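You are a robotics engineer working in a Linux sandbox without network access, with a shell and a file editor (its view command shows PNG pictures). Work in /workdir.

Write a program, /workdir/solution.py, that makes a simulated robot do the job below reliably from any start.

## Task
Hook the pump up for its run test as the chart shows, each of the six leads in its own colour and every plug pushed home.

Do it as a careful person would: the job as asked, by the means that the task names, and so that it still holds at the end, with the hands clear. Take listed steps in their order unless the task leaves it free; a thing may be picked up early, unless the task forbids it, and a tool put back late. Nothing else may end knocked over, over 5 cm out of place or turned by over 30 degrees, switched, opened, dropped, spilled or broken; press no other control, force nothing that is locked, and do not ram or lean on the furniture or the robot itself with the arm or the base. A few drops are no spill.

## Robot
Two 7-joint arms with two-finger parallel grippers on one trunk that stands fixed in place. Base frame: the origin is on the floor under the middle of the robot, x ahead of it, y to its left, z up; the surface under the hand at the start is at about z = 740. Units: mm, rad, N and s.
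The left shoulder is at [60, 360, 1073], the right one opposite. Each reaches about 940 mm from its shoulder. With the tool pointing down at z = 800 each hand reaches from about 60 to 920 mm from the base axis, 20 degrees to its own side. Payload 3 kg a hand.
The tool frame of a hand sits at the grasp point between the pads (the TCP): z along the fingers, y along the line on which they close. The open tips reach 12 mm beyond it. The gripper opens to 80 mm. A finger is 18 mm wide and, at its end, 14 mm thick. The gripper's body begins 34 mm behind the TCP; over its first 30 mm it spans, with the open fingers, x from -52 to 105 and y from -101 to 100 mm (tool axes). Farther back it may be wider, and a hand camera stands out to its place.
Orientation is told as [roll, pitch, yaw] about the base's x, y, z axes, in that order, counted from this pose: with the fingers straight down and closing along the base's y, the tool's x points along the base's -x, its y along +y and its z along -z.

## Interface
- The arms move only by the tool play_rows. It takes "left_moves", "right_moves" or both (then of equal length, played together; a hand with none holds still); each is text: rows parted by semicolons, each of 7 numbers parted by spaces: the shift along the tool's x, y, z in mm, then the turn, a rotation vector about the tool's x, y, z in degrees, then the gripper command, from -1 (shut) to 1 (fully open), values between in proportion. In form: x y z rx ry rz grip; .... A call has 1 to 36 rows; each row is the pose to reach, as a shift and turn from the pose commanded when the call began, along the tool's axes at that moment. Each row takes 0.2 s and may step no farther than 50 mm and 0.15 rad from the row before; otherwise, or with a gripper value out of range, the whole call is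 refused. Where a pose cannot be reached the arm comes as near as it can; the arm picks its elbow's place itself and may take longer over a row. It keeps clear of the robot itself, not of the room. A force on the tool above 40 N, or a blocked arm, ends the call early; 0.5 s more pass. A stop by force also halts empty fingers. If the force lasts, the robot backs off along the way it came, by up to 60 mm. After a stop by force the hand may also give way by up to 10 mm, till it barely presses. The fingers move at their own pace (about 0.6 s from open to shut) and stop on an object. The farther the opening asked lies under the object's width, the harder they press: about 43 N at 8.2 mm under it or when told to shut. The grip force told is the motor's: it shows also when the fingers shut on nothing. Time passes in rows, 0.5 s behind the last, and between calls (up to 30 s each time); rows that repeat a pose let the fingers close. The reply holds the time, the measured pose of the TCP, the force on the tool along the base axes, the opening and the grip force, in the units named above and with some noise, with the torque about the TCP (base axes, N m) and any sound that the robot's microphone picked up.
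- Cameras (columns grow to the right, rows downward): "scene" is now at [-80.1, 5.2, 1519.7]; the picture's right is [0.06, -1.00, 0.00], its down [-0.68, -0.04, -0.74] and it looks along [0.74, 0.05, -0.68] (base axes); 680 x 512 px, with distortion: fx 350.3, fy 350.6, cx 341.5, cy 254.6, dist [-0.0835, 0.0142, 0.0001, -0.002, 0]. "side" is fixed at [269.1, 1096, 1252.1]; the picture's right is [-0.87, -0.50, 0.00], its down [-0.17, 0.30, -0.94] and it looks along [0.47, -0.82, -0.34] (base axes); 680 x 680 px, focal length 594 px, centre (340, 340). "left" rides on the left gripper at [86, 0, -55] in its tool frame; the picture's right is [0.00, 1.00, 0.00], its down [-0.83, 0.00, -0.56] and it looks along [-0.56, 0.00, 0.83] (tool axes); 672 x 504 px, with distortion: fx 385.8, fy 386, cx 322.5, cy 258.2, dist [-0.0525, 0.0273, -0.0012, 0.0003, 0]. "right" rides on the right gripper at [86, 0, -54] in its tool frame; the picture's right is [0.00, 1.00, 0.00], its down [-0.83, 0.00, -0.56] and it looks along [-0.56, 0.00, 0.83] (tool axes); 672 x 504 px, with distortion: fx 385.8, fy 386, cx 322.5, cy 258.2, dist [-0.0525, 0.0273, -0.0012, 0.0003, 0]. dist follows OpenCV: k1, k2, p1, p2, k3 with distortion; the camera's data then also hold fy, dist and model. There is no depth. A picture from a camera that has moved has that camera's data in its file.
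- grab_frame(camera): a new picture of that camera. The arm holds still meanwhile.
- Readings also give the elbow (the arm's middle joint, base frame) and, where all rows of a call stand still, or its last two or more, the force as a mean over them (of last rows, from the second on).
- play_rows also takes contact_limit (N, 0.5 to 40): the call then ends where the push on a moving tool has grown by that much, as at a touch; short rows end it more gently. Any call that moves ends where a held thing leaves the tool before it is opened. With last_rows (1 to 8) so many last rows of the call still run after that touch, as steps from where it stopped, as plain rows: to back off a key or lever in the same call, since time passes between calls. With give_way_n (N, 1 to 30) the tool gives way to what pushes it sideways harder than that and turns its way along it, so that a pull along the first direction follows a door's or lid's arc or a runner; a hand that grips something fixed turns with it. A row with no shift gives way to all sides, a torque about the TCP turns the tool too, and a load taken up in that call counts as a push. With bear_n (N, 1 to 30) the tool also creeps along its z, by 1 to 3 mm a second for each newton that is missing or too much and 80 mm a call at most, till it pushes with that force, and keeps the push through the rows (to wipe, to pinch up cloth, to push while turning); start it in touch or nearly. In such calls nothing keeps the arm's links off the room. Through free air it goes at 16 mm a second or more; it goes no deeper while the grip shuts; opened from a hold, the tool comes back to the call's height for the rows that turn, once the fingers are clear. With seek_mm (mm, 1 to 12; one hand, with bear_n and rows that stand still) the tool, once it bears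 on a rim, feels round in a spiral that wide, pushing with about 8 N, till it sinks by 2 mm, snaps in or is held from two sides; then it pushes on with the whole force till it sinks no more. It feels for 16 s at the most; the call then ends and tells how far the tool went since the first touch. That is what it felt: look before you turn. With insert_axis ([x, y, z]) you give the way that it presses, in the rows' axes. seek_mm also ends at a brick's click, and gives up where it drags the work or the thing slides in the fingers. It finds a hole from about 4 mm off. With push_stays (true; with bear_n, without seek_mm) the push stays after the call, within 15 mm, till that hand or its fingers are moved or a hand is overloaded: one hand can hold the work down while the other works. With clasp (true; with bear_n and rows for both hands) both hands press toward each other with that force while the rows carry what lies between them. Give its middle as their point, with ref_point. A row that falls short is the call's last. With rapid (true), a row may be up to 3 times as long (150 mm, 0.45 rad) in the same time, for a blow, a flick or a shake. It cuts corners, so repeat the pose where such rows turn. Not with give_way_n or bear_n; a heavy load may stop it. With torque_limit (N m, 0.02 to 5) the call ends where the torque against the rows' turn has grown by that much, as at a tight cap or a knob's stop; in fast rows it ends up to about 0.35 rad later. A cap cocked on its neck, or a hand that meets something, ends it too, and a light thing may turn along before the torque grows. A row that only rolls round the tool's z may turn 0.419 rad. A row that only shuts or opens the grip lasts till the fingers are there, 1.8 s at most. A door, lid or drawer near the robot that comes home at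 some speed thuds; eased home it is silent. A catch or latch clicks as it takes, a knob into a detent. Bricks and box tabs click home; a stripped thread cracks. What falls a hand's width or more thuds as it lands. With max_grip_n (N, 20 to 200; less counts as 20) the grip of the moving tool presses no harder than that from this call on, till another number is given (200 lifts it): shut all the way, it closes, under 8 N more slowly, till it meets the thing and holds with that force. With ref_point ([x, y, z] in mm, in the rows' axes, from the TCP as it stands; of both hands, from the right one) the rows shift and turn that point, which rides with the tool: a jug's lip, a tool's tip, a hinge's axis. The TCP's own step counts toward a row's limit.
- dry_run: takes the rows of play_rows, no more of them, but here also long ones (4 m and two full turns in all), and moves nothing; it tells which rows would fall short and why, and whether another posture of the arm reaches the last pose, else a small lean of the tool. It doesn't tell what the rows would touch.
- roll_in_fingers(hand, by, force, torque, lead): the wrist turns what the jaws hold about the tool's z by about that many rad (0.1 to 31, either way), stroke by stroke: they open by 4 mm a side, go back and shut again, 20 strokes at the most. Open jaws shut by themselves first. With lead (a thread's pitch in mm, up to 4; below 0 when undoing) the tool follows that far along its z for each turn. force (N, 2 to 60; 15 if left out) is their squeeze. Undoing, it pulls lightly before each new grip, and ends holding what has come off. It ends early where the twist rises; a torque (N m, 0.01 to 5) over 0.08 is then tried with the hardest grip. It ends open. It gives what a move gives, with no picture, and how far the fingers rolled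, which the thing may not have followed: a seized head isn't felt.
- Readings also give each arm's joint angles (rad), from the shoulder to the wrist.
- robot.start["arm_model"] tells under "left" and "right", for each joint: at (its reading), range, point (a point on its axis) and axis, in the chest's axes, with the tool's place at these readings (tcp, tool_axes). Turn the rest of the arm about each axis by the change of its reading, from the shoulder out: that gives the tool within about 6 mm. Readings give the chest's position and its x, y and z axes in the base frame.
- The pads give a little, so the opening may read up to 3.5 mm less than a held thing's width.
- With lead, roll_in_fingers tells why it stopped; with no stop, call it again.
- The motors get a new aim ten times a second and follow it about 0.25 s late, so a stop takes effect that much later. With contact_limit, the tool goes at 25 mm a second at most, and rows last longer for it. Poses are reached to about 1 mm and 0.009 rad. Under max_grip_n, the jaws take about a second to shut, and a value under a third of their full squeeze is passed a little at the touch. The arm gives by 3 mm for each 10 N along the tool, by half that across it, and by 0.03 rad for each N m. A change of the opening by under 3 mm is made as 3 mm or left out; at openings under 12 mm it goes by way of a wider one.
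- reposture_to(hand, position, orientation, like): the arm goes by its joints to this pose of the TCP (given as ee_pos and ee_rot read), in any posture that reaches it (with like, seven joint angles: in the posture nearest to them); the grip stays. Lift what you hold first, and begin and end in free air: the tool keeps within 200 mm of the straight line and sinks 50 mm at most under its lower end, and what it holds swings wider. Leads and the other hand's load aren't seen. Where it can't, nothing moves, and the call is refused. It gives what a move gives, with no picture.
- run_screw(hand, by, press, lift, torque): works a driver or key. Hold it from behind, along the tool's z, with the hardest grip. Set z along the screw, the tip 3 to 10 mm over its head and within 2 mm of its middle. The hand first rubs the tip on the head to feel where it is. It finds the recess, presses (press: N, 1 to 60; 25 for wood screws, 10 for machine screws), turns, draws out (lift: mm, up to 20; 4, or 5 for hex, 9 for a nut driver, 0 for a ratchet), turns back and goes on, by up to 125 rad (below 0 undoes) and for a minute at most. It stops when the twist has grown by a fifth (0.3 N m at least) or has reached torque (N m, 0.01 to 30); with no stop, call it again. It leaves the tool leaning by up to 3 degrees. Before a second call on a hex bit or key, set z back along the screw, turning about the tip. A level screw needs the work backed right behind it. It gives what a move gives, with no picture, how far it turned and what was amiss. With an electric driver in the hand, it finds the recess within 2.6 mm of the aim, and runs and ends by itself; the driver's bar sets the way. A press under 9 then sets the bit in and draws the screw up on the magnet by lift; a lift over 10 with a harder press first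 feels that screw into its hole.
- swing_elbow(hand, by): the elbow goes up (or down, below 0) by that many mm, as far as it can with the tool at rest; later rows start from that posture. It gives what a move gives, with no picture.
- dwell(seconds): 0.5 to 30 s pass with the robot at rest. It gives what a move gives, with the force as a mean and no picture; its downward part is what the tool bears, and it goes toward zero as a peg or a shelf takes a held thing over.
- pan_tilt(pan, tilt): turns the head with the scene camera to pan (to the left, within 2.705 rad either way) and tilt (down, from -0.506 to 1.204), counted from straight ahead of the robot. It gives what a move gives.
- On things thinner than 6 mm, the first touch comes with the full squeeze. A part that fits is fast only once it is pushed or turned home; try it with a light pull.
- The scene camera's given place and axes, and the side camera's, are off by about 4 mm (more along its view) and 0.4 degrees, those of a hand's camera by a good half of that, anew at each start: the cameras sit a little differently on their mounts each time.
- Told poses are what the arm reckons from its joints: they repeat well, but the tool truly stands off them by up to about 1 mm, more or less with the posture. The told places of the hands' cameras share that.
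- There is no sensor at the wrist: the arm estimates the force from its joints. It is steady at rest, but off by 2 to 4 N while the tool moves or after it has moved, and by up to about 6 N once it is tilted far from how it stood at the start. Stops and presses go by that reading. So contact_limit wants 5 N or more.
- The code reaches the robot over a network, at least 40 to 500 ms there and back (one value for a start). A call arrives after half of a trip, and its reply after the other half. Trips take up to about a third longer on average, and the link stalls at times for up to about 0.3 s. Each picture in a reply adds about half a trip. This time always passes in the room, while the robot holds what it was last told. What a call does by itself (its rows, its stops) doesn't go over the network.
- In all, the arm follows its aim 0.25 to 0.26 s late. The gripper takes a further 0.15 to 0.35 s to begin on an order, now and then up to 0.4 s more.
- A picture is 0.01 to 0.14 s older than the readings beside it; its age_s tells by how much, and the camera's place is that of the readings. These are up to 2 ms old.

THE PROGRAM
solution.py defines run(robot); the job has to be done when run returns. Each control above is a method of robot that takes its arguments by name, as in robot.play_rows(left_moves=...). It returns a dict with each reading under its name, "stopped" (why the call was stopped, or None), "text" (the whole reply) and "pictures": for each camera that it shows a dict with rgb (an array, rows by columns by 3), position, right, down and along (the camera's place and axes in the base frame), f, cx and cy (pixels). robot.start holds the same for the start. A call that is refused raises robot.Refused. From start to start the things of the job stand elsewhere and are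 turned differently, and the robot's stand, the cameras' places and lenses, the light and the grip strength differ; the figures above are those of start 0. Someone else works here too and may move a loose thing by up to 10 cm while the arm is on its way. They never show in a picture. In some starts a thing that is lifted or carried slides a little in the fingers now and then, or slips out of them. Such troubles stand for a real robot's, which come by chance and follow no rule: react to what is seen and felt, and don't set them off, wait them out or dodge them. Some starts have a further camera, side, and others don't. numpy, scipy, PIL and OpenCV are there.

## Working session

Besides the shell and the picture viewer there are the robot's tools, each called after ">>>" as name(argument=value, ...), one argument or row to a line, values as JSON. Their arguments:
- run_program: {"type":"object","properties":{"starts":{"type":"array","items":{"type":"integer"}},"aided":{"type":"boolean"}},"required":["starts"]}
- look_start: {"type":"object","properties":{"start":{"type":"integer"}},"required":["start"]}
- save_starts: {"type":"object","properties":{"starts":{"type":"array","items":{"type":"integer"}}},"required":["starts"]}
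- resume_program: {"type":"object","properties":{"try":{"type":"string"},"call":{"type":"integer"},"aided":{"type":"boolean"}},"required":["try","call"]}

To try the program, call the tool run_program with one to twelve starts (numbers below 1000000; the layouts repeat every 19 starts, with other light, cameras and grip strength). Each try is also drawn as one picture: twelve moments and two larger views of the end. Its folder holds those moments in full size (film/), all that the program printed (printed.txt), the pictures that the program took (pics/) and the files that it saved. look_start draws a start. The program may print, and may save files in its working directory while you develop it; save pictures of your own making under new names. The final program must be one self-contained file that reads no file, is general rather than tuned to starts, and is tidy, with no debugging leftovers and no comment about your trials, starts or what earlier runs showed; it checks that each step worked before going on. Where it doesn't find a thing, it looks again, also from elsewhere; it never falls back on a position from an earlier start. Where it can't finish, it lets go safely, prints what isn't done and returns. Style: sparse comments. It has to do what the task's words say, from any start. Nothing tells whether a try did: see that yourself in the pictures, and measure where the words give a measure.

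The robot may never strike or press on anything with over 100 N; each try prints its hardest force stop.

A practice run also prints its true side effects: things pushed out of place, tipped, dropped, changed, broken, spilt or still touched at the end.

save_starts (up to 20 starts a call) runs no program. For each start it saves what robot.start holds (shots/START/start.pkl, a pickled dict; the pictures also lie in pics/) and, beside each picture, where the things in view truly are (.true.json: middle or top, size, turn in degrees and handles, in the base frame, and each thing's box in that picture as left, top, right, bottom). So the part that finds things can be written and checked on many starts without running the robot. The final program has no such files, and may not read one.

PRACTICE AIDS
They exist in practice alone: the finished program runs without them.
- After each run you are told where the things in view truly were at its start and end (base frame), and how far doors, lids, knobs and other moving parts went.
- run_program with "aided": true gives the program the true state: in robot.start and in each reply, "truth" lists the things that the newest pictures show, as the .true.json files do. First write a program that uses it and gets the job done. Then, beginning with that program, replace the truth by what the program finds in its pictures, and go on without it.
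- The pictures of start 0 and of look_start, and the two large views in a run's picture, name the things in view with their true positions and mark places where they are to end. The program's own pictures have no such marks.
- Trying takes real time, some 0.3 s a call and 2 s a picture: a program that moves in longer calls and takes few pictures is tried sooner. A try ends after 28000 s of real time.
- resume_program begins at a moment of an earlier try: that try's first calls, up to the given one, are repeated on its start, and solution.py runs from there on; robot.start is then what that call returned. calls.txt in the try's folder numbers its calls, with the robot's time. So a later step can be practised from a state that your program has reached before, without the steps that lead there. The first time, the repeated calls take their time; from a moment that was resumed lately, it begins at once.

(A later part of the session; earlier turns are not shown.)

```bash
        return None

    def fetch_by_cord(self, colour, plug):
        """Lifts a plug that is hidden, hemmed in or off the bench by its cord, and lays it down in the open."""
        other, anchored = self.other_end(colour, plug)
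        if other is None:
            ends = self.survey.trace(colour, vec(-120, 0, 0) if plug is None else plug.pose.p)
            other = ends[-1] if len(ends) else vec(0, 0, 0)
        course = self.survey.trace(colour, other, plug and plug.pose.at((BOOT_END, 0, 0)))
        along = np.append(0, np.cumsum(np.linalg.norm(np.diff(course, axis=0), axis=1)))
        pinch = self.pinch_for(colour, course, along, 30) if len(course) > 12 else None
        if pinch is None:
            return False
        arm, tool, k, yaw = pinch
        tail = np.clip(CORD_LENGTH - along[k], along[-1] - along[k], 380) if plug is None else along[-1] - along[k]
        stand_in = plug or Plug(colour, Pose(course[-1], turned(yaw)))
        place = self.parking_places(colour, stand_in, course[-1] + (0, np.sign(course[-1, 1] - other[1]) * 30, 0))[0][0]

        def leashed(point):
            reach = np.linalg.norm(point - other)
            point = other + (point - other) * min(1, (along[k] - 25) / reach) if anchored else point
            return np.maximum(point, (self.edge + 15, -520, 14))

        top = tail + 75
        R = turned(wrap(heading(place.R[:, 0]) - yaw)) @ tool.R
        end = leashed(vec(*place.at((-0.9 * tail - 22, 0, 0))[:2], 20))
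        end[0] = min(end[0], CARRY_X)
        for R in (R, tool.R):
            way = [tool.moved((0, 0, 30)), Pose(leashed(vec(min(tool.p[0], CARRY_X), tool.p[1], top)), tool.R),
                   Pose(leashed(vec(*place.at((25, 0, 0))[:2], top - 15)), R), Pose(end, R)]
            if self.arms.can_reach({arm: [*hover_over(tool), *way], **self.aside(arm, way)}):
                break
        else:
            return False
        note("FETCH", colour, arm.name, "pinch", tool, "tail", tail, "traced", along[-1], "to", place)  #dev
        self.start_with(arm, hover_over(tool), CORD_OPENING, way)
        arm.touch_down(tool, 4)
        arm.set_fingers(0, max_grip_n=25)
        note("pinched", arm.gap)  #dev
        if not 0.8 < arm.gap < 5:
            raise Setback("the fingers didn't close on the cord")
        arm.go(*way, step=20)
        arm.set_fingers(CORD_OPENING)
        arm.go(arm.aim.moved((0, 0, 90)))
        return True

    def press_again(self, socket, mouth, depth):
        way = [Pose(mouth + offset, tool_axes(0, 38)) for offset in ((-75, 0, 110), (depth - 45, 0, 28))]
        self.tries["press", socket] += 1
        arm = self.hand_for([*way, way[-1].moved((24, 0, -25))], mouth[1])
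        if arm:
            note("PRESS", socket, depth)  #dev
            self.start_with(arm, way, SIDE_OPENING)
            self.plugged[socket] = press_home(arm, mouth, depth)
            back_away(arm)

    # ------------------------------------------------------------ the whole

    def let_go(self):
        """Lowers what the busy hand may hold, opens it and lifts it clear."""
        arm = self.busy
        if arm is None:
            return
        arm.aim = arm.pose
        if arm.opening == 0:
            in_socket = arm.pose.p[0] > -42 and 30 < arm.pose.p[2] < 62 and arm.gap < 15
            if arm.gap > 1 and arm.pose.p[2] > 30 and not in_socket:
                over = vec(np.clip(arm.aim.p[0], self.edge + 40, CARRY_X), *arm.aim.p[1:])
                arm.move(Pose(over, arm.aim.R), Pose(vec(*over[:2], 34), arm.aim.R), step=25)
                arm.move(arm.aim.moved((0, 0, -16)), step=2, contact_limit=5)
            arm.set_fingers(max(arm.gap + 9, SIDE_OPENING))
        if arm.pose.p[2] < 130:
            arm.move(arm.aim.moved((-4, 0, 16)), arm.aim.moved((-20, 0, 90)), step=25)

    def step(self):
        """Does the next thing that needs doing; tells whether there was one."""
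        self.look_over()
        if len(self.plugged) == len(SOCKETS):
            loose = {s: seen for s, seen in self.inspect().items() if self.tries["press", s] < 4}
            for socket, (mouth, depth) in loose.items():
                self.press_again(socket, mouth, depth)
            return bool(loose)
        for _, action, colour, plug in self.choices():
            key = self.key(action, colour, plug)
            if self.tries[key] < 6:
                self.tries[key] += 1
                if action(colour, plug):
                    return True
                self.tries[key] -= 1
        return False

    def work(self):
        self.set_up()
        for _ in range(MOST_STEPS):
            try:
                if not self.step():
                    break
            except (Setback, self.arms.robot.Refused) as setback:
                print("Trying anew:", setback)
                note("SETBACK", setback)  #dev
                self.let_go()
            self.busy = None
        for arm in self.arms:
            arm.opening = 80
        self.arms.move({arm: [post] for arm, post in self.posts.items()})


def run(robot):
    robot = Spy(robot)  #dev
    job = Job(robot)
    try:
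        job.work()
    except (Setback, robot.Refused) as setback:
        print("Stopped:", setback)
    undone = [f"{COLOUR_OF[socket]} plug in {socket}" for socket in SOCKETS if not job.plugged.get(socket)]
    print("Not done: " + ", ".join(undone) if undone else "All six leads are plugged home.")
EOF
sed -i 's|^HANDS = |BENCH_Z = 740.0\nHANDS = |' src/a_base.py
python3 - <<'EOF'
s=open('/workdir/src/z_dev.py').read()
s=s.replace("            if r.get('truth')","""            if r.get('stopped') and 'as much as was asked' not in r['stopped']: note('   STOP', r['stopped'][:200])
            for l in r['text'].split('\\n'):
                if l.startswith('heard') and 'snap' not in l: note('  ', l[:80])
            if name == 'dry_run' and 'would fall short' in r['text']: note('   dry:', ' | '.join(l[:150] for l in r['text'].split('\\n') if 'fall short' in l))
            if r.get('truth')""")
open('/workdir/src/z_dev.py','w').write(s)
s=open('/workdir/dev.py').read()
s=s.replace("from mont import mont","from mont import mont\ndef note(*a): pass\ndef keep(*a,**k): return 0\n_ARMS=[]",1)
open('/workdir/dev.py','w').write(s)
EOF
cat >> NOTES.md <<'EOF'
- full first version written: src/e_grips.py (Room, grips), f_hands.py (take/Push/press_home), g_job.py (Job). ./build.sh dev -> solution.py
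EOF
./build.sh dev; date
```

```text
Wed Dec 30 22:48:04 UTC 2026
```

>>> run_program(
  starts=[0,4,5,18],
  aided=true,
)

```text
start 0: the program ran to its end; ended at 900 s after 482 calls; force stops 0; side effects: none; picture: runs/009_start0/film.png
truly, at the start (base frame, mm): red test lead middle [734.0, -70.0, 744.0]; red test plug middle [754.0, 209.0, 746.0], turned -1.0 degrees; red test plug middle [714.0, -348.0, 746.0], turned 175.0 degrees; blue test lead middle [750.0, 48.0, 743.0]; blue test plug middle [731.0, 326.0, 746.0], turned 2.0 degrees; blue test plug middle [771.0, -230.0, 746.0], turned -177.0 degrees; green test lead middle [619.0, 114.0, 743.0]; green test plug middle [620.0, 394.0, 746.0], turned 0.0 degrees; green test plug middle [619.0, -165.0, 746.0], turned 180.0 degrees; yellow test lead middle [588.0, -33.0, 743.0]; yellow test plug middle [572.0, 246.0, 746.0], turned 3.0 degrees; yellow test plug middle [604.0, -312.0, 746.0], turned -177.0 degrees; white test lead middle [712.0, 120.0, 743.0]; white test plug middle [749.0, 397.0, 746.0], turned -7.0 degrees; white test plug middle [674.0, -156.0, 746.0], turned 172.0 degrees; black test lead middle [677.0, 24.0, 744.0]
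truly, at the end (base frame, mm): red test lead middle [652.0, 37.0, 756.0]; red test plug middle [774.0, 190.0, 782.0], turned -90.0 degrees; red test plug middle [774.0, -114.0, 782.0], turned -89.0 degrees; blue test lead middle [679.0, -7.0, 759.0]; blue test plug middle [774.0, 152.0, 782.0], turned -90.0 degrees; blue test plug middle [775.0, -152.0, 782.0], turned -90.0 degrees; green test lead middle [684.0, -53.0, 761.0]; green test plug middle [773.0, 114.0, 782.0], turned -90.0 degrees; green test plug middle [774.0, -266.0, 782.0], turned -90.0 degrees; yellow test lead middle [681.0, 83.0, 764.0]; yellow test plug middle [774.0, 266.0, 782.0], turned -89.0 degrees; yellow test plug middle [774.0, 19.0, 782.0], turned -90.0 degrees; white test lead middle [667.0, -40.0, 769.0]; white test plug middle [774.0, -19.0, 782.0], turned 91.0 degrees; white test plug middle [774.0, -190.0, 782.0], turned 89.0 degrees; black test lead middle [696.0, 0.0, 765.0]
Trying anew: stopped in row 6 (right hand): the held thing left the tool; the commanded pose is now the measured one
Trying anew: the plug sat badly in the fingers
Trying anew: the plug sat badly in the fingers
All six leads are plugged home.

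start 4: the program ran to its end; ended at 1500 s after 1346 calls; force stops 2, the hardest at 56 N; side effects: none; picture: runs/009_start4/film.png
truly, at the start (base frame, mm): red test lead middle [757.0, -118.0, 743.0]; red test plug middle [737.0, 161.0, 746.0], turned 6.0 degrees; red test plug middle [770.0, -397.0, 746.0], turned -177.0 degrees; blue test lead middle [727.0, 97.0, 743.0]; blue test plug middle [730.0, 375.0, 746.0], turned -1.0 degrees; blue test plug middle [724.0, -181.0, 746.0], turned -177.0 degrees; green test lead middle [589.0, 57.0, 743.0]; green test plug middle [579.0, 335.0, 746.0], turned 2.0 degrees; green test plug middle [599.0, -222.0, 746.0], turned -179.0 degrees; yellow test lead middle [594.0, -158.0, 733.0]; yellow test plug middle [526.0, 7.0, 607.0], turned 14.0 degrees; yellow test plug middle [672.0, -415.0, 746.0], turned -171.0 degrees; white test lead middle [718.0, 162.0, 744.0]; white test plug middle [697.0, 440.0, 746.0], turned 3.0 degrees; white test plug middle [734.0, -112.0, 746.0], turned 171.0 degrees; black test lead middle [645.0, -46.0, 743.0]
truly, at the end (base frame, mm): red test lead middle [708.0, -10.0, 765.0]; red test plug middle [774.0, 190.0, 782.0], turned 89.0 degrees; red test plug middle [774.0, -114.0, 782.0], turned 91.0 degrees; blue test lead middle [718.0, 33.0, 780.0]; blue test plug middle [774.0, -152.0, 782.0], turned 90.0 degrees; blue test plug middle [774.0, 152.0, 782.0], turned 90.0 degrees; green test lead middle [703.0, -106.0, 763.0]; green test plug middle [774.0, 114.0, 782.0], turned -90.0 degrees; green test plug middle [774.0, -266.0, 782.0], turned -90.0 degrees; yellow test lead middle [674.0, -148.0, 757.0]; yellow test plug middle [771.0, 19.0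, 782.0], turned -93.0 degrees; yellow test plug middle [637.0, -358.0, 746.0], turned 33.0 degrees; white test lead middle [681.0, -125.0, 763.0]; white test plug middle [774.0, -19.0, 782.0], turned 90.0 degrees; white test plug middle [774.0, -190.0, 782.0], turned 90.0 degrees; black test lead middle [720.0, -6.0, 759.0]
Trying anew: the plug sat badly in the fingers
Trying anew: the fingers didn't close on the plug
Trying anew: the plug isn't where it was seen
Trying anew: the plug sat badly in the fingers
Trying anew: the plug isn't where it was seen
Trying anew: the plug isn't where it was seen
Trying anew: the plug isn't where it was seen
Trying anew: the plug isn't where it was seen
Trying anew: the plug isn't where it was seen
Trying anew: the plug isn't where it was seen
Trying anew: the plug isn't where it was seen
Trying anew: the fingers didn't close on the plug
Trying anew: stopped in row 9 (right hand): the held thing left the tool; the commanded pose is now the measured one
Trying anew: the plug isn't where it was seen
Trying anew: the plug isn't where it was seen
Trying anew: the plug isn't where it was seen
Trying anew: the fingers didn't close on the cord
Trying anew: the plug isn't where it was seen
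Trying anew: stopped in row 8 (right hand): the force on the tool passed its limit at 56 N (the readings are from after the stop); the commanded pose is now the measured one
Trying anew: the plug sat badly in the fingers
Trying anew: the plug isn't where it was seen
Trying anew: the plug isn't where it was seen
Trying anew: a hand fell short of its aim
Not done: yellow plug in tester AUX, yellow plug in capacitor C1

start 5: the program ran to its end; ended at 1011 s after 590 calls; force stops 1, the hardest at 47 N; side effects: none; picture: runs/009_start5/film.png
truly, at the start (base frame, mm): red test lead middle [769.0, -76.0, 744.0]; red test plug middle [778.0, 203.0, 747.0], turned -1.0 degrees; red test plug middle [767.0, -356.0, 746.0], turned 180.0 degrees; blue test lead middle [761.0, 153.0, 744.0]; blue test plug middle [762.0, 432.0, 746.0], turned 0.0 degrees; blue test plug middle [760.0, -125.0, 746.0], turned -176.0 degrees; green test lead middle [594.0, 24.0, 743.0]; green test plug middle [577.0, 303.0, 746.0], turned 6.0 degrees; green test plug middle [610.0, -255.0, 746.0], turned -177.0 degrees; yellow test lead middle [581.0, -80.0, 743.0]; yellow test plug middle [564.0, 199.0, 746.0], turned 9.0 degrees; yellow test plug middle [588.0, -359.0, 746.0], turned -179.0 degrees; white test lead middle [735.0, 15.0, 744.0]; white test plug middle [751.0, 294.0, 746.0], turned 1.0 degrees; white test plug middle [711.0, -263.0, 746.0], turned 178.0 degrees; black test lead middle [721.0, 23.0, 743.0]
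truly, at the end (base frame, mm): red test lead middle [678.0, 43.0, 758.0]; red test plug middle [774.0, 190.0, 782.0], turned -90.0 degrees; red test plug middle [774.0, -114.0, 782.0], turned -90.0 degrees; blue test lead middle [677.0, 14.0, 763.0]; blue test plug middle [774.0, 152.0, 782.0], turned -91.0 degrees; blue test plug middle [775.0, -152.0, 782.0], turned -90.0 degrees; green test lead middle [664.0, -84.0, 759.0]; green test plug middle [774.0, 114.0, 782.0], turned -90.0 degrees; green test plug middle [774.0, -266.0, 782.0], turned -90.0 degrees; yellow test lead middle [655.0, 141.0, 756.0]; yellow test plug middle [774.0, 266.0, 782.0], turned -90.0 degrees; yellow test plug middle [774.0, 19.0, 782.0], turned -90.0 degrees; white test lead middle [688.0, -28.0, 759.0]; white test plug middle [774.0, -19.0, 782.0], turned -90.0 degrees; white test plug middle [774.0, -190.0, 782.0], turned -90.0 degrees; black test lead middle [707.0, 2.0, 761.0]
Trying anew: the fingers didn't close on the plug
Trying anew: the fingers didn't close on the plug
Trying anew: the fingers didn't close on the plug
Trying anew: the fingers didn't close on the plug
Trying anew: stopped in row 3 (left hand): the arm was blocked; the commanded pose is now the measured one
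Trying anew: stopped in row 3 (left hand): the arm was blocked; the commanded pose is now the measured one
Trying anew: stopped in row 3 (left hand): the arm was blocked; the commanded pose is now the measured one
Trying anew: stopped in row 19 (right hand): the force on the tool passed its limit at 47 N (the readings are from after the stop); the commanded pose is now the measured one
Trying anew: the fingers didn't close on the plug
All six leads are plugged home.

start 18: the program ran to its end; ended at 1720 s after 2462 calls; force stops 8, the hardest at 169 N; side effects: none; picture: runs/009_start18/film.png
truly, at the start (base frame, mm): red test lead middle [747.0, -390.0, 743.0]; red test plug middle [776.0, -112.0, 746.0], turned -6.0 degrees; red test plug middle [718.0, -668.0, 746.0], turned 174.0 degrees; blue test lead middle [736.0, -307.0, 743.0]; blue test plug middle [764.0, -28.0, 746.0], turned -6.0 degrees; blue test plug middle [710.0, -585.0, 746.0], turned 174.0 degrees; green test lead middle [612.0, -212.0, 743.0]; green test plug middle [617.0, 67.0, 746.0], turned -1.0 degrees; green test plug middle [632.0, -488.0, 746.0], turned -164.0 degrees; yellow test lead middle [578.0, -313.0, 743.0]; yellow test plug middle [579.0, -34.0, 746.0], turned 0.0 degrees; yellow test plug middle [577.0, -593.0, 746.0], turned 180.0 degrees; white test lead middle [694.0, -152.0, 743.0]; white test plug middle [719.0, 127.0, 746.0], turned -5.0 degrees; white test plug middle [666.0, -430.0, 746.0], turned 175.0 degrees; black test lead middle [611.0, -392.0, 743.0]
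truly, at the end (base frame, mm): red test lead middle [747.0, -390.0, 743.0]; red test plug middle [776.0, -112.0, 746.0], turned -6.0 degrees; red test plug middle [718.0, -668.0, 746.0], turned 175.0 degrees; blue test lead middle [685.0, -301.0, 757.0]; blue test plug middle [611.0, -375.0, 747.0], turned -85.0 degrees; blue test plug middle [726.0, -210.0, 746.0], turned -27.0 degrees; green test lead middle [637.0, -303.0, 753.0]; green test plug middle [773.0, -186.0, 782.0], turned -90.0 degrees; green test plug middle [646.0, -455.0, 746.0], turned 95.0 degrees; yellow test lead middle [644.0, -159.0, 756.0]; yellow test plug middle [774.0, -34.0, 782.0], turned -90.0 degrees; yellow test plug middle [774.0, -281.0, 782.0], turned -90.0 degrees; white test lead middle [627.0, -527.0, 754.0]; white test plug middle [688.0, -646.0, 748.0], turned 68.0 degrees; white test plug middle [709.0, -589.0, 746.0], turned -23.0 degrees; black test lead middle [668.0, -169.0, 756.0]
d its limit at 99 N (the readings are from after the stop); the commanded pose is now the measured one
Trying anew: the fingers didn't close on the plug
Trying anew: the fingers didn't close on the plug
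Trying anew: the fingers didn't close on the plug
Trying anew: the fingers didn't close on the plug
Trying anew: the fingers didn't close on the plug
Trying anew: the fingers didn't close on the cord
Trying anew: the fingers didn't close on the cord
Trying anew: stopped in row 8 (right hand): the force on the tool passed its limit at 60 N (the readings are from after the stop); the commanded pose is now the measured one
Trying anew: stopped in row 7 (right hand): the force on the tool passed its limit at 80 N (the readings are from after the stop); the commanded pose is now the measured one
Trying anew: stopped in row 6 (right hand): the force on the tool passed its limit at 64 N (the readings are from after the stop); the commanded pose is now the measured one
Trying anew: the plug isn't where it was seen
Trying anew: the fingers didn't close on the plug
Trying anew: stopped in row 15 (right hand): the force on the tool passed its limit at 55 N (the readings are from after the stop); the commanded pose is now the measured one
Trying anew: stopped in row 9 (right hand): the force on the tool passed its limit at 104 N (the readings are from after the stop); the commanded pose is now the measured one
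Trying anew: the plug isn't where it was seen
Trying anew: stopped in row 6 (right hand): the held thing left the tool; the commanded pose is now the measured one
Trying anew: the fingers didn't close on the cord
Trying anew: the fingers didn't close on the cord
Trying anew: the fingers didn't close on the cord
Trying anew: the fingers didn't close on the cord
Trying anew: stopped in row 11 (right hand): the force on the tool passed its limit at 169 N (the readings are from after the stop); the commanded pose is now the measured one
Trying anew: the fingers didn't close on the cord
Trying anew: stopped in row 8 (right hand): the force on the tool passed its limit at 53 N (the readings are from after the stop); the commanded pose is now the measured one
Trying anew: the plug isn't where it was seen
Trying anew: the fingers didn't close on the cord
Not done: black plug in tester COM, red plug in tester L, blue plug in tester N, white plug in capacitor C2, red plug in pump U1, blue plug in pump U2, white plug in pump Z1, black plug in pump Z2, green plug in pump PE
```

```bash
cd /workdir; ls; ls runs | tail -20; wc -l src/*.py
```

```text
__pycache__
build.sh
chk.py
dev.py
dv.py
e1.py
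e2.py
e3.py
e4.py
e5.py
lib0.py
mont.py
pics
runs
shots
solution.py
src
start0
t2.py
t_pad.py
t_sv.py
v
x1.py
x2.py
005_start0
006_start0
007_start0
007_start1
007_start10
007_start11
007_start2
007_start3
007_start4
007_start5
007_start6
007_start7
007_start8
007_start9
008_start0
008_start11
009_start0
009_start18
009_start4
009_start5
  105 src/a_base.py
  273 src/b_fit.py
  142 src/c_arm.py
  175 src/d_bench.py
  108 src/e_grips.py
  151 src/f_hands.py
  424 src/g_job.py
   45 src/z_dev.py
 1423 total
```

```bash
cd /workdir; cat src/a_base.py src/b_fit.py
```

```text
"""Hook the pump up for its run test: six leads, twelve plugs, as the chart shows."""
from collections import Counter, namedtuple

import cv2
import numpy as np
from scipy import ndimage, sparse
from scipy.sparse.csgraph import dijkstra
from scipy.spatial import KDTree
from scipy.spatial.transform import Rotation

CHART = {
    "red": ("tester L", "pump U1"),
    "blue": ("tester N", "pump U2"),
    "green": ("tester PE", "pump PE"),
    "yellow": ("tester AUX", "capacitor C1"),
    "white": ("capacitor C2", "pump Z1"),
    "black": ("tester COM", "pump Z2"),
}
COLOURS = list(CHART)
BENCH_Z = 740.0
HANDS = {"left": 1, "right": -1}

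# The rig's frame: on the bench under the middle of the socket row, x into the boxes, y to the left.
SOCKETS = {
    "tester AUX": 266, "tester COM": 228, "tester L": 190, "tester N": 152, "tester PE": 114,
    "capacitor C1": 19, "capacitor C2": -19,
    "pump U1": -114, "pump U2": -152, "pump Z1": -190, "pump Z2": -228, "pump PE": -266,
}
SOCKET_Z, SOCKET_RADIUS = 42.0, 9.0
BOXES, BOX_DEPTH = ((87, 293, 142), (-51, 51, 107), (-293, -87, 107)), 130  # y from, y to, height

# A plug's frame: in the middle of its hexagonal body, x toward the pin.
BODY_HALF, BODY_RADIUS, BODY_FLAT, CHAMFER = 14.0, 6.9, 6.0, 1.0
PIN_TIP, PIN_RADIUS = 30.0, 2.0
BOOT_END, BOOT_RADIUS = -22.0, 3.5
CORD_RADIUS, CORD_LENGTH = 2.0, 510.0

# The hand, in tool axes.
PAD_HALF, PAD_TIP, PAD_TOP, PAD_THICK, PAD_STEP, FINGER_THICK = 8.8, 12.0, -6.0, 9.3, 0.9, 14.0
CAMERA_AT = (85.5, 0.0, -54.5)
TOOL_DOWN = np.diag([-1.0, 1.0, -1.0])
UP = np.array([0.0, 0.0, 1.0])


def vec(*values):
    return np.array(values, float)


def unit(v):
    return v / (np.linalg.norm(v, axis=-1, keepdims=True) + 1e-9)


def heading(direction):
    return np.degrees(np.arctan2(direction[1], direction[0]))


def toward(degrees):
    return vec(np.cos(np.radians(degrees)), np.sin(np.radians(degrees)), 0)


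def wrap(degrees):
    return (degrees + 180) % 360 - 180


def turned(yaw=0.0, pitch=0.0, roll=0.0):
    """Axes whose x has this heading and rises by pitch (degrees)."""
    return Rotation.from_euler("xyz", [roll, -pitch, yaw], degrees=True).as_matrix()


def tool_axes(yaw, pitch):
    """The hand with its camera behind and its fingers slanting ahead by pitch."""
    return turned(yaw, pitch) @ TOOL_DOWN


class Pose(namedtuple("Pose", "p R")):
    def at(self, local):
        return np.asarray(local, float) @ self.R.T + self.p

    def local(self, points):
        return (np.asarray(points, float) - self.p) @ self.R

    def then(self, other):
        return Pose(self.at(other.p), self.R @ other.R)

    def inverse(self):
        return Pose(-self.p @ self.R, self.R.T)

    def moved(self, shift):
        return Pose(self.p + shift, self.R)

    def nudged(self, step):
        """Shifted by step[:3] and turned by step[3:], along its own axes."""
        return Pose(self.at(step[:3]), self.R @ Rotation.from_rotvec(step[3:]).as_matrix())

    def change_to(self, other):
        return np.append(self.local(other.p), Rotation.from_matrix(self.R.T @ other.R).as_rotvec())

    def swung(self, centre, rotvec):
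        R = Rotation.from_rotvec(rotvec).as_matrix()
        return Pose(centre + R @ (self.p - centre), R @ self.R)


ORIGIN = Pose(np.zeros(3), np.eye(3))


# ---------------------------------------------------------------- pictures and model fitting

def sample(image, uv):
    uv = np.asarray(uv, np.float32)
    return cv2.remap(image, uv[..., 0], uv[..., 1], cv2.INTER_LINEAR, borderMode=cv2.BORDER_REPLICATE)


def disc(diameter):
    return cv2.getStructuringElement(cv2.MORPH_ELLIPSE, (diameter, diameter))


def cuboid(x, y, z):
    return np.array([(a, b, c) for a in x for b in y for c in z], float)


def finger_parts(gap):
    """The convex parts of both fingers, as corner points in tool axes."""
    parts = []
    for side in (1, -1):
        tip = cuboid((-PAD_HALF, PAD_HALF), (0, FINGER_THICK), (PAD_TOP, PAD_TIP))
        shank = np.vstack([cuboid((-10, 10), (PAD_THICK, 16), (PAD_TOP,)), cuboid((-11, 11), (17, 27), (-25,))])
        root = cuboid((-11, 11), (11, 27), (-37, -25))
        parts += [(part + (0, gap / 2, 0)) * (1, side, 1) for part in (tip, shank, root)]
    return parts


class View:
    """A hand camera's picture, with the tool pose and finger gap at which it was taken."""

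    def __init__(self, picture, frame, tool, gap, mount_error):
        self.rgb = picture["rgb"].astype(np.float32)
        self.size = vec(*self.rgb.shape[1::-1])
        self.axes = np.array([picture["right"], picture["down"], picture["along"]], float) @ frame.R
        self.eye = frame.local(picture["position"]) + tool.R @ mount_error
        self.focal = vec(picture["f"], picture.get("fy", picture["f"]))
        self.centre = vec(picture["cx"], picture["cy"])
        self.dist = np.asarray(picture.get("dist", np.zeros(5)), float)
        self.tool, self.gap = tool, gap
        self.features = {}

    def project(self, points):
        c = (np.asarray(points, float) - self.eye) @ self.axes.T
        depth = np.maximum(c[..., 2], 1.0)
        x, y = np.clip(c[..., 0] / depth, -1.6, 1.6), np.clip(c[..., 1] / depth, -1.6, 1.6)
        k1, k2, p1, p2, k3 = self.dist
        r = x * x + y * y
        s = 1 + r * (k1 + r * (k2 + r * k3))
        bent = [x * s + 2 * p1 * x * y + p2 * (r + 2 * x * x), y * s + p1 * (r + 2 * y * y) + 2 * p2 * x * y]
        return np.stack(bent, -1) * self.focal + self.centre

    def on_level(self, uv, z):
        K = np.array([[self.focal[0], 0, self.centre[0]], [0, self.focal[1], self.centre[1]], [0, 0, 1]])
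        x, y = cv2.undistortPoints(np.array([[uv]], float), K, self.dist).ravel()
        ray = vec(x, y, 1) @ self.axes
        return self.eye + ray * (z - self.eye[2]) / min(ray[2], -1e-3)

    def shows(self, uv, border=3):
        return np.all((uv > border) & (uv < self.size - 1 - border), axis=-1)

    def fingers(self):
        return [self.project(self.tool.at(part)) for part in finger_parts(self.gap)]

    def feature(self, name):
        """A picture that is high where things have this colour."""
        if name.startswith("not "):
            return 0.5 * self.feature("black") - 0.7 * self.feature(name[4:])
        if name not in self.features:
            r, g, b = cv2.split(cv2.GaussianBlur(self.rgb, (0, 0), 0.6) / (self.rgb.mean() + 10))
            self.features[name] = {
                "red": lambda: r - np.maximum(g, b),
                "blue": lambda: (b - np.maximum(r, g)) * 1.5,
                "green": lambda: (g - np.maximum(r, b)) * 2,
                "yellow": lambda: np.minimum(r, 1.3 * g) - b,
                "white": lambda: np.minimum(np.minimum(r, g), b),
                "black": lambda: -np.maximum(np.maximum(r, g), b) * 1.6,
            }[name]().astype(np.float32)
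        return self.features[name]


# Short straight edges in a model's frame, each with a point on its inner side and the colour there.
Edges = namedtuple("Edges", "start end inner colour")


def edges_along(corners, inner, colour, piece=4.0, measured_on=None):
    lengths = np.linalg.norm(np.diff(corners if measured_on is None else measured_on, axis=0), axis=1)
    points = [corners[0]]
    for a, b, length in zip(corners, corners[1:], lengths):
        points += list(np.linspace(a, b, 1 + max(1, round(length / piece)))[1:])
    points = np.array(points)
    n = len(points) - 1
    return Edges(points[:-1], points[1:], np.tile(inner, (n, 1)), np.full(n, colour, object))


def joined(groups):
    return Edges(*(np.concatenate(parts) for parts in zip(*groups)))


def silhouette(view, pose, corners, colour, piece):
    uv = view.project(pose.at(corners)).astype(np.float32)
    kept = cv2.approxPolyDP(cv2.convexHull(uv), 0.4, True)[:, 0]
    order = [np.abs(uv - point).sum(1).argmin() for point in (*kept, kept[0])]
    return edges_along(corners[order], corners.mean(0), colour, piece, view.project(pose.at(corners[order])))


def unhidden(view, pose, edges, covers=(), margin=1.5):
    """The edges that lie in the picture, clear of the fingers and of these convex picture regions."""
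    points = pose.at((edges.start + edges.end) / 2)
    uv = view.project(points)

    def clear_of(regions):
        hulls = [cv2.convexHull(region.astype(np.float32)) for region in regions]
        return np.array([all(cv2.pointPolygonTest(h, p, True) < -margin for h in hulls) for p in uv.tolist()], bool)

    before_fingers = view.tool.local(points)[:, 0] > PAD_HALF - 2.5
    keep = view.shows(uv) & clear_of(covers) & (before_fingers | clear_of(view.fingers()))
    return Edges(*(part[keep] for part in edges))


def measure_edges(view, pose, edges, reach):
    """Where the picture has each edge: its place, its outward normal and its strength."""
    a, b, inner = (view.project(pose.at(part)) for part in edges[:3])
    middle = view.project(pose.at((edges.start + edges.end) / 2))
    normal = unit((b - a)[:, ::-1] * (1, -1))
    normal *= np.where(np.sum(normal * (middle - inner), 1) < 0, -1, 1)[:, None]
    offsets = np.arange(-reach - 1.5, reach + 1.6, 0.5)
    profile = np.zeros((len(a), len(offsets)))
    for colour in set(edges.colour):
        chosen = edges.colour == colour
        for t in (-0.3, -0.1, 0.1, 0.3):
            uv = (middle + t * (b - a))[chosen, None] + offsets[:, None] * normal[chosen, None]
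            profile[chosen] += sample(view.feature(colour), uv) / 4
    drop, offsets = profile[:, :-4] - profile[:, 4:], offsets[2:-2]
    rows = np.arange(len(a))
    best = 1 + np.argmax((drop * (1 - 0.3 * (offsets / reach) ** 2))[:, 1:-1], 1)
    before, peak, after = (drop[rows, best + k] for k in (-1, 0, 1))
    fine = np.clip((before - after) / np.minimum(2 * (before - 2 * peak + after), -1e-6), -1, 1)
    strength = np.where((peak >= 0.9 * before) & (peak >= 0.9 * after), np.clip((peak - 0.03) / 0.15, 0, 1), 0)
    return middle + (offsets[best] + 0.5 * fine)[:, None] * normal, normal, strength


def align(views, outline, pose, spread, reaches):
    """Fits a model's pose to the pictures' edges; returns it and the share of edges that agree.

    outline(view, pose) gives the visible edges; spread is how far (mm, degrees) the pose may be off.
    """
    spread = np.append(spread[:3], np.radians(spread[3:]))
    start, step, share = pose, np.zeros(6), 0.0
    for reach in reaches:
        pose, found = start.nudged(step), []
        for view in views:
            edges = outline(view, pose)
            if len(edges.start):
                found.append((view, (edges.start + edges.end) / 2, *measure_edges(view, pose, edges, reach)))
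        if not found:
            return pose, 0.0

        def misses(trial):
            moved = start.nudged(trial)
            return np.concatenate([np.sum((v.project(moved.at(m)) - uv) * n, 1) for v, m, uv, n, _ in found])

        strength = np.concatenate([f[4] for f in found])
        miss = misses(step)
        J = np.stack([(misses(step + 0.01 * e) - miss) / 0.01 for e in np.diag(spread)], 1)
        for scale in (reach, reach / 2, max(reach / 4, 0.6), max(reach / 5, 0.6)):
            weight = strength / (1 + (miss / scale) ** 2) ** 2 / 0.6 ** 2
            change = np.linalg.solve(J.T @ (J * weight[:, None]) + np.eye(6), -J.T @ (weight * miss) - step / spread)
            step = step + change * spread
            miss = misses(step)
        share = float(np.mean((strength > 0.2) & (np.abs(miss) < 1.3)))
    return start.nudged(step), share


def pad_outline(view, pose):
    """The borders between each dark pad and its light finger."""
    groups = []
    for side in (1, -1):
        y, inner = view.gap / 2 + PAD_THICK, vec(PAD_HALF - 3, view.gap / 2 + 3, PAD_TOP + 1) * (1, side, 1)
        for ends in (((PAD_HALF, y, PAD_TOP + 2), (PAD_HALF, y, PAD_TIP - 3)),
                     ((PAD_HALF - 2, y - PAD_STEP, PAD_TOP), (3 - PAD_HALF, y - PAD_STEP, PAD_TOP))):
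            groups.append(edges_along(np.array(ends) * (1, side, 1), inner, "black", 2.0))
    return joined(groups)


def ring(x, radius, count=12):
    angle = np.arange(count) * 2 * np.pi / count
    return np.stack([np.full(count, float(x)), radius * np.cos(angle), radius * np.sin(angle)], 1)


def mouth_of(socket):
    return vec(0, SOCKETS[socket], SOCKET_Z)


def socket_edges(socket, upper_only):
    corners = ring(0, SOCKET_RADIUS / np.cos(np.pi / 16), 16) + mouth_of(socket)
    return edges_along(corners[1:8] if upper_only else np.vstack([corners, corners[:1]]), mouth_of(socket), "black")


def socket_spots(view, z):
    """Places at height z where the picture shows a dark disc of a socket's size."""
    dark = -np.log(cv2.GaussianBlur(view.rgb, (0, 0), 0.6).max(2) + 15)
    mask = (cv2.morphologyEx(dark, cv2.MORPH_TOPHAT, disc(41)) > 0.47).astype(np.uint8)
    spots = []
    for contour in cv2.findContours(mask, cv2.RETR_LIST, cv2.CHAIN_APPROX_NONE)[0]:
        area = cv2.contourArea(contour)
        if area < 30 or area < 0.85 * cv2.contourArea(cv2.convexHull(contour)):
            continue
        spot = view.on_level(contour.mean((0, 1)), z)
        expected = cv2.contourArea(view.project(spot + ring(0, SOCKET_RADIUS)).astype(np.float32))
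        if 0.6 * expected < area < 1.6 * expected:
            spots.append(spot)
    return spots


def find_rig(views, bench_z):
    """The rig's pose from the pattern of its sockets, or None."""
    spots = np.array([s for view in views for s in socket_spots(view, bench_z + SOCKET_Z)]).reshape(-1, 3)
    row = vec(*SOCKETS.values())
    best, rig = 6.5, None
    for a in spots:
        for b in spots:
            if np.linalg.norm(a - b) < 100 or abs(wrap(heading(a - b) - 90)) > 35:
                continue
            axes = turned(heading(a - b) - 90)
            local = (spots - a) @ axes
            for y in row:
                miss = np.hypot(local[:, :1], local[:, 1:2] + y - row).min(0)
                score = np.sum(np.maximum(1 - (miss / 11) ** 2, 0))
                if score > best:
                    best, rig = score, Pose(a - axes @ vec(0, y, SOCKET_Z), axes)
    return rig


def fit_rig(views, rig, sockets, spread, reaches, plugged=()):
    edges = joined([socket_edges(socket, socket in plugged) for socket in sockets])
    return align(views, lambda view, pose: unhidden(view, pose, edges, margin=3), rig, spread, reaches)


def plug_body():
    return np.vstack([ring(-BODY_HALF, BODY_RADIUS - CHAMFER, 6), ring(CHAMFER - BODY_HALF, BODY_RADIUS, 6),
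                      ring(BODY_HALF - CHAMFER / 2, BODY_RADIUS, 6), ring(BODY_HALF, BODY_RADIUS - CHAMFER / 2, 6)])


def rod(start, end, radius):
    return np.vstack([ring(start, radius), ring(end, radius)])


def plug_outline(colour):
    """Makes the outline function of a plug: body, boot and pin, each where the others leave it in sight."""
    body, boot = plug_body(), rod(BOOT_END, -BODY_HALF, BOOT_RADIUS)
    pin = np.vstack([rod(BODY_HALF, PIN_TIP - 1.5, PIN_RADIUS), ring(PIN_TIP, 0.7)])
    cord = rod(BOOT_END - 4, BOOT_END, CORD_RADIUS)

    def outline(view, pose):
        on_body, on_boot, on_pin, on_cord = (view.project(pose.at(part)) for part in (body, boot, pin, cord))
        from_behind = pose.local(view.eye)[0] < -BODY_HALF
        parts = (
            (body, colour, [on_boot, on_cord] if from_behind else [on_pin]),
            (boot, "black" if colour == "black" else "not " + colour,
             [on_cord] if from_behind and colour != "black" else [on_cord, on_body]),
            (pin, "yellow", [on_body]),
        )
        return joined([unhidden(view, pose, silhouette(view, pose, part, paint, 5.0), covers)
                       for part, paint, covers in parts])

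    return outline


def best_fit(view, colour, guesses, spread, reaches):
    """The best of the plug fits that begin at these poses; the first is preferred."""
    fits = [align([view], plug_outline(colour), guess, spread, reaches) for guess in guesses]
    return max(fits, key=lambda fit: fit[1] + 0.04 * (fit is fits[0]))
```

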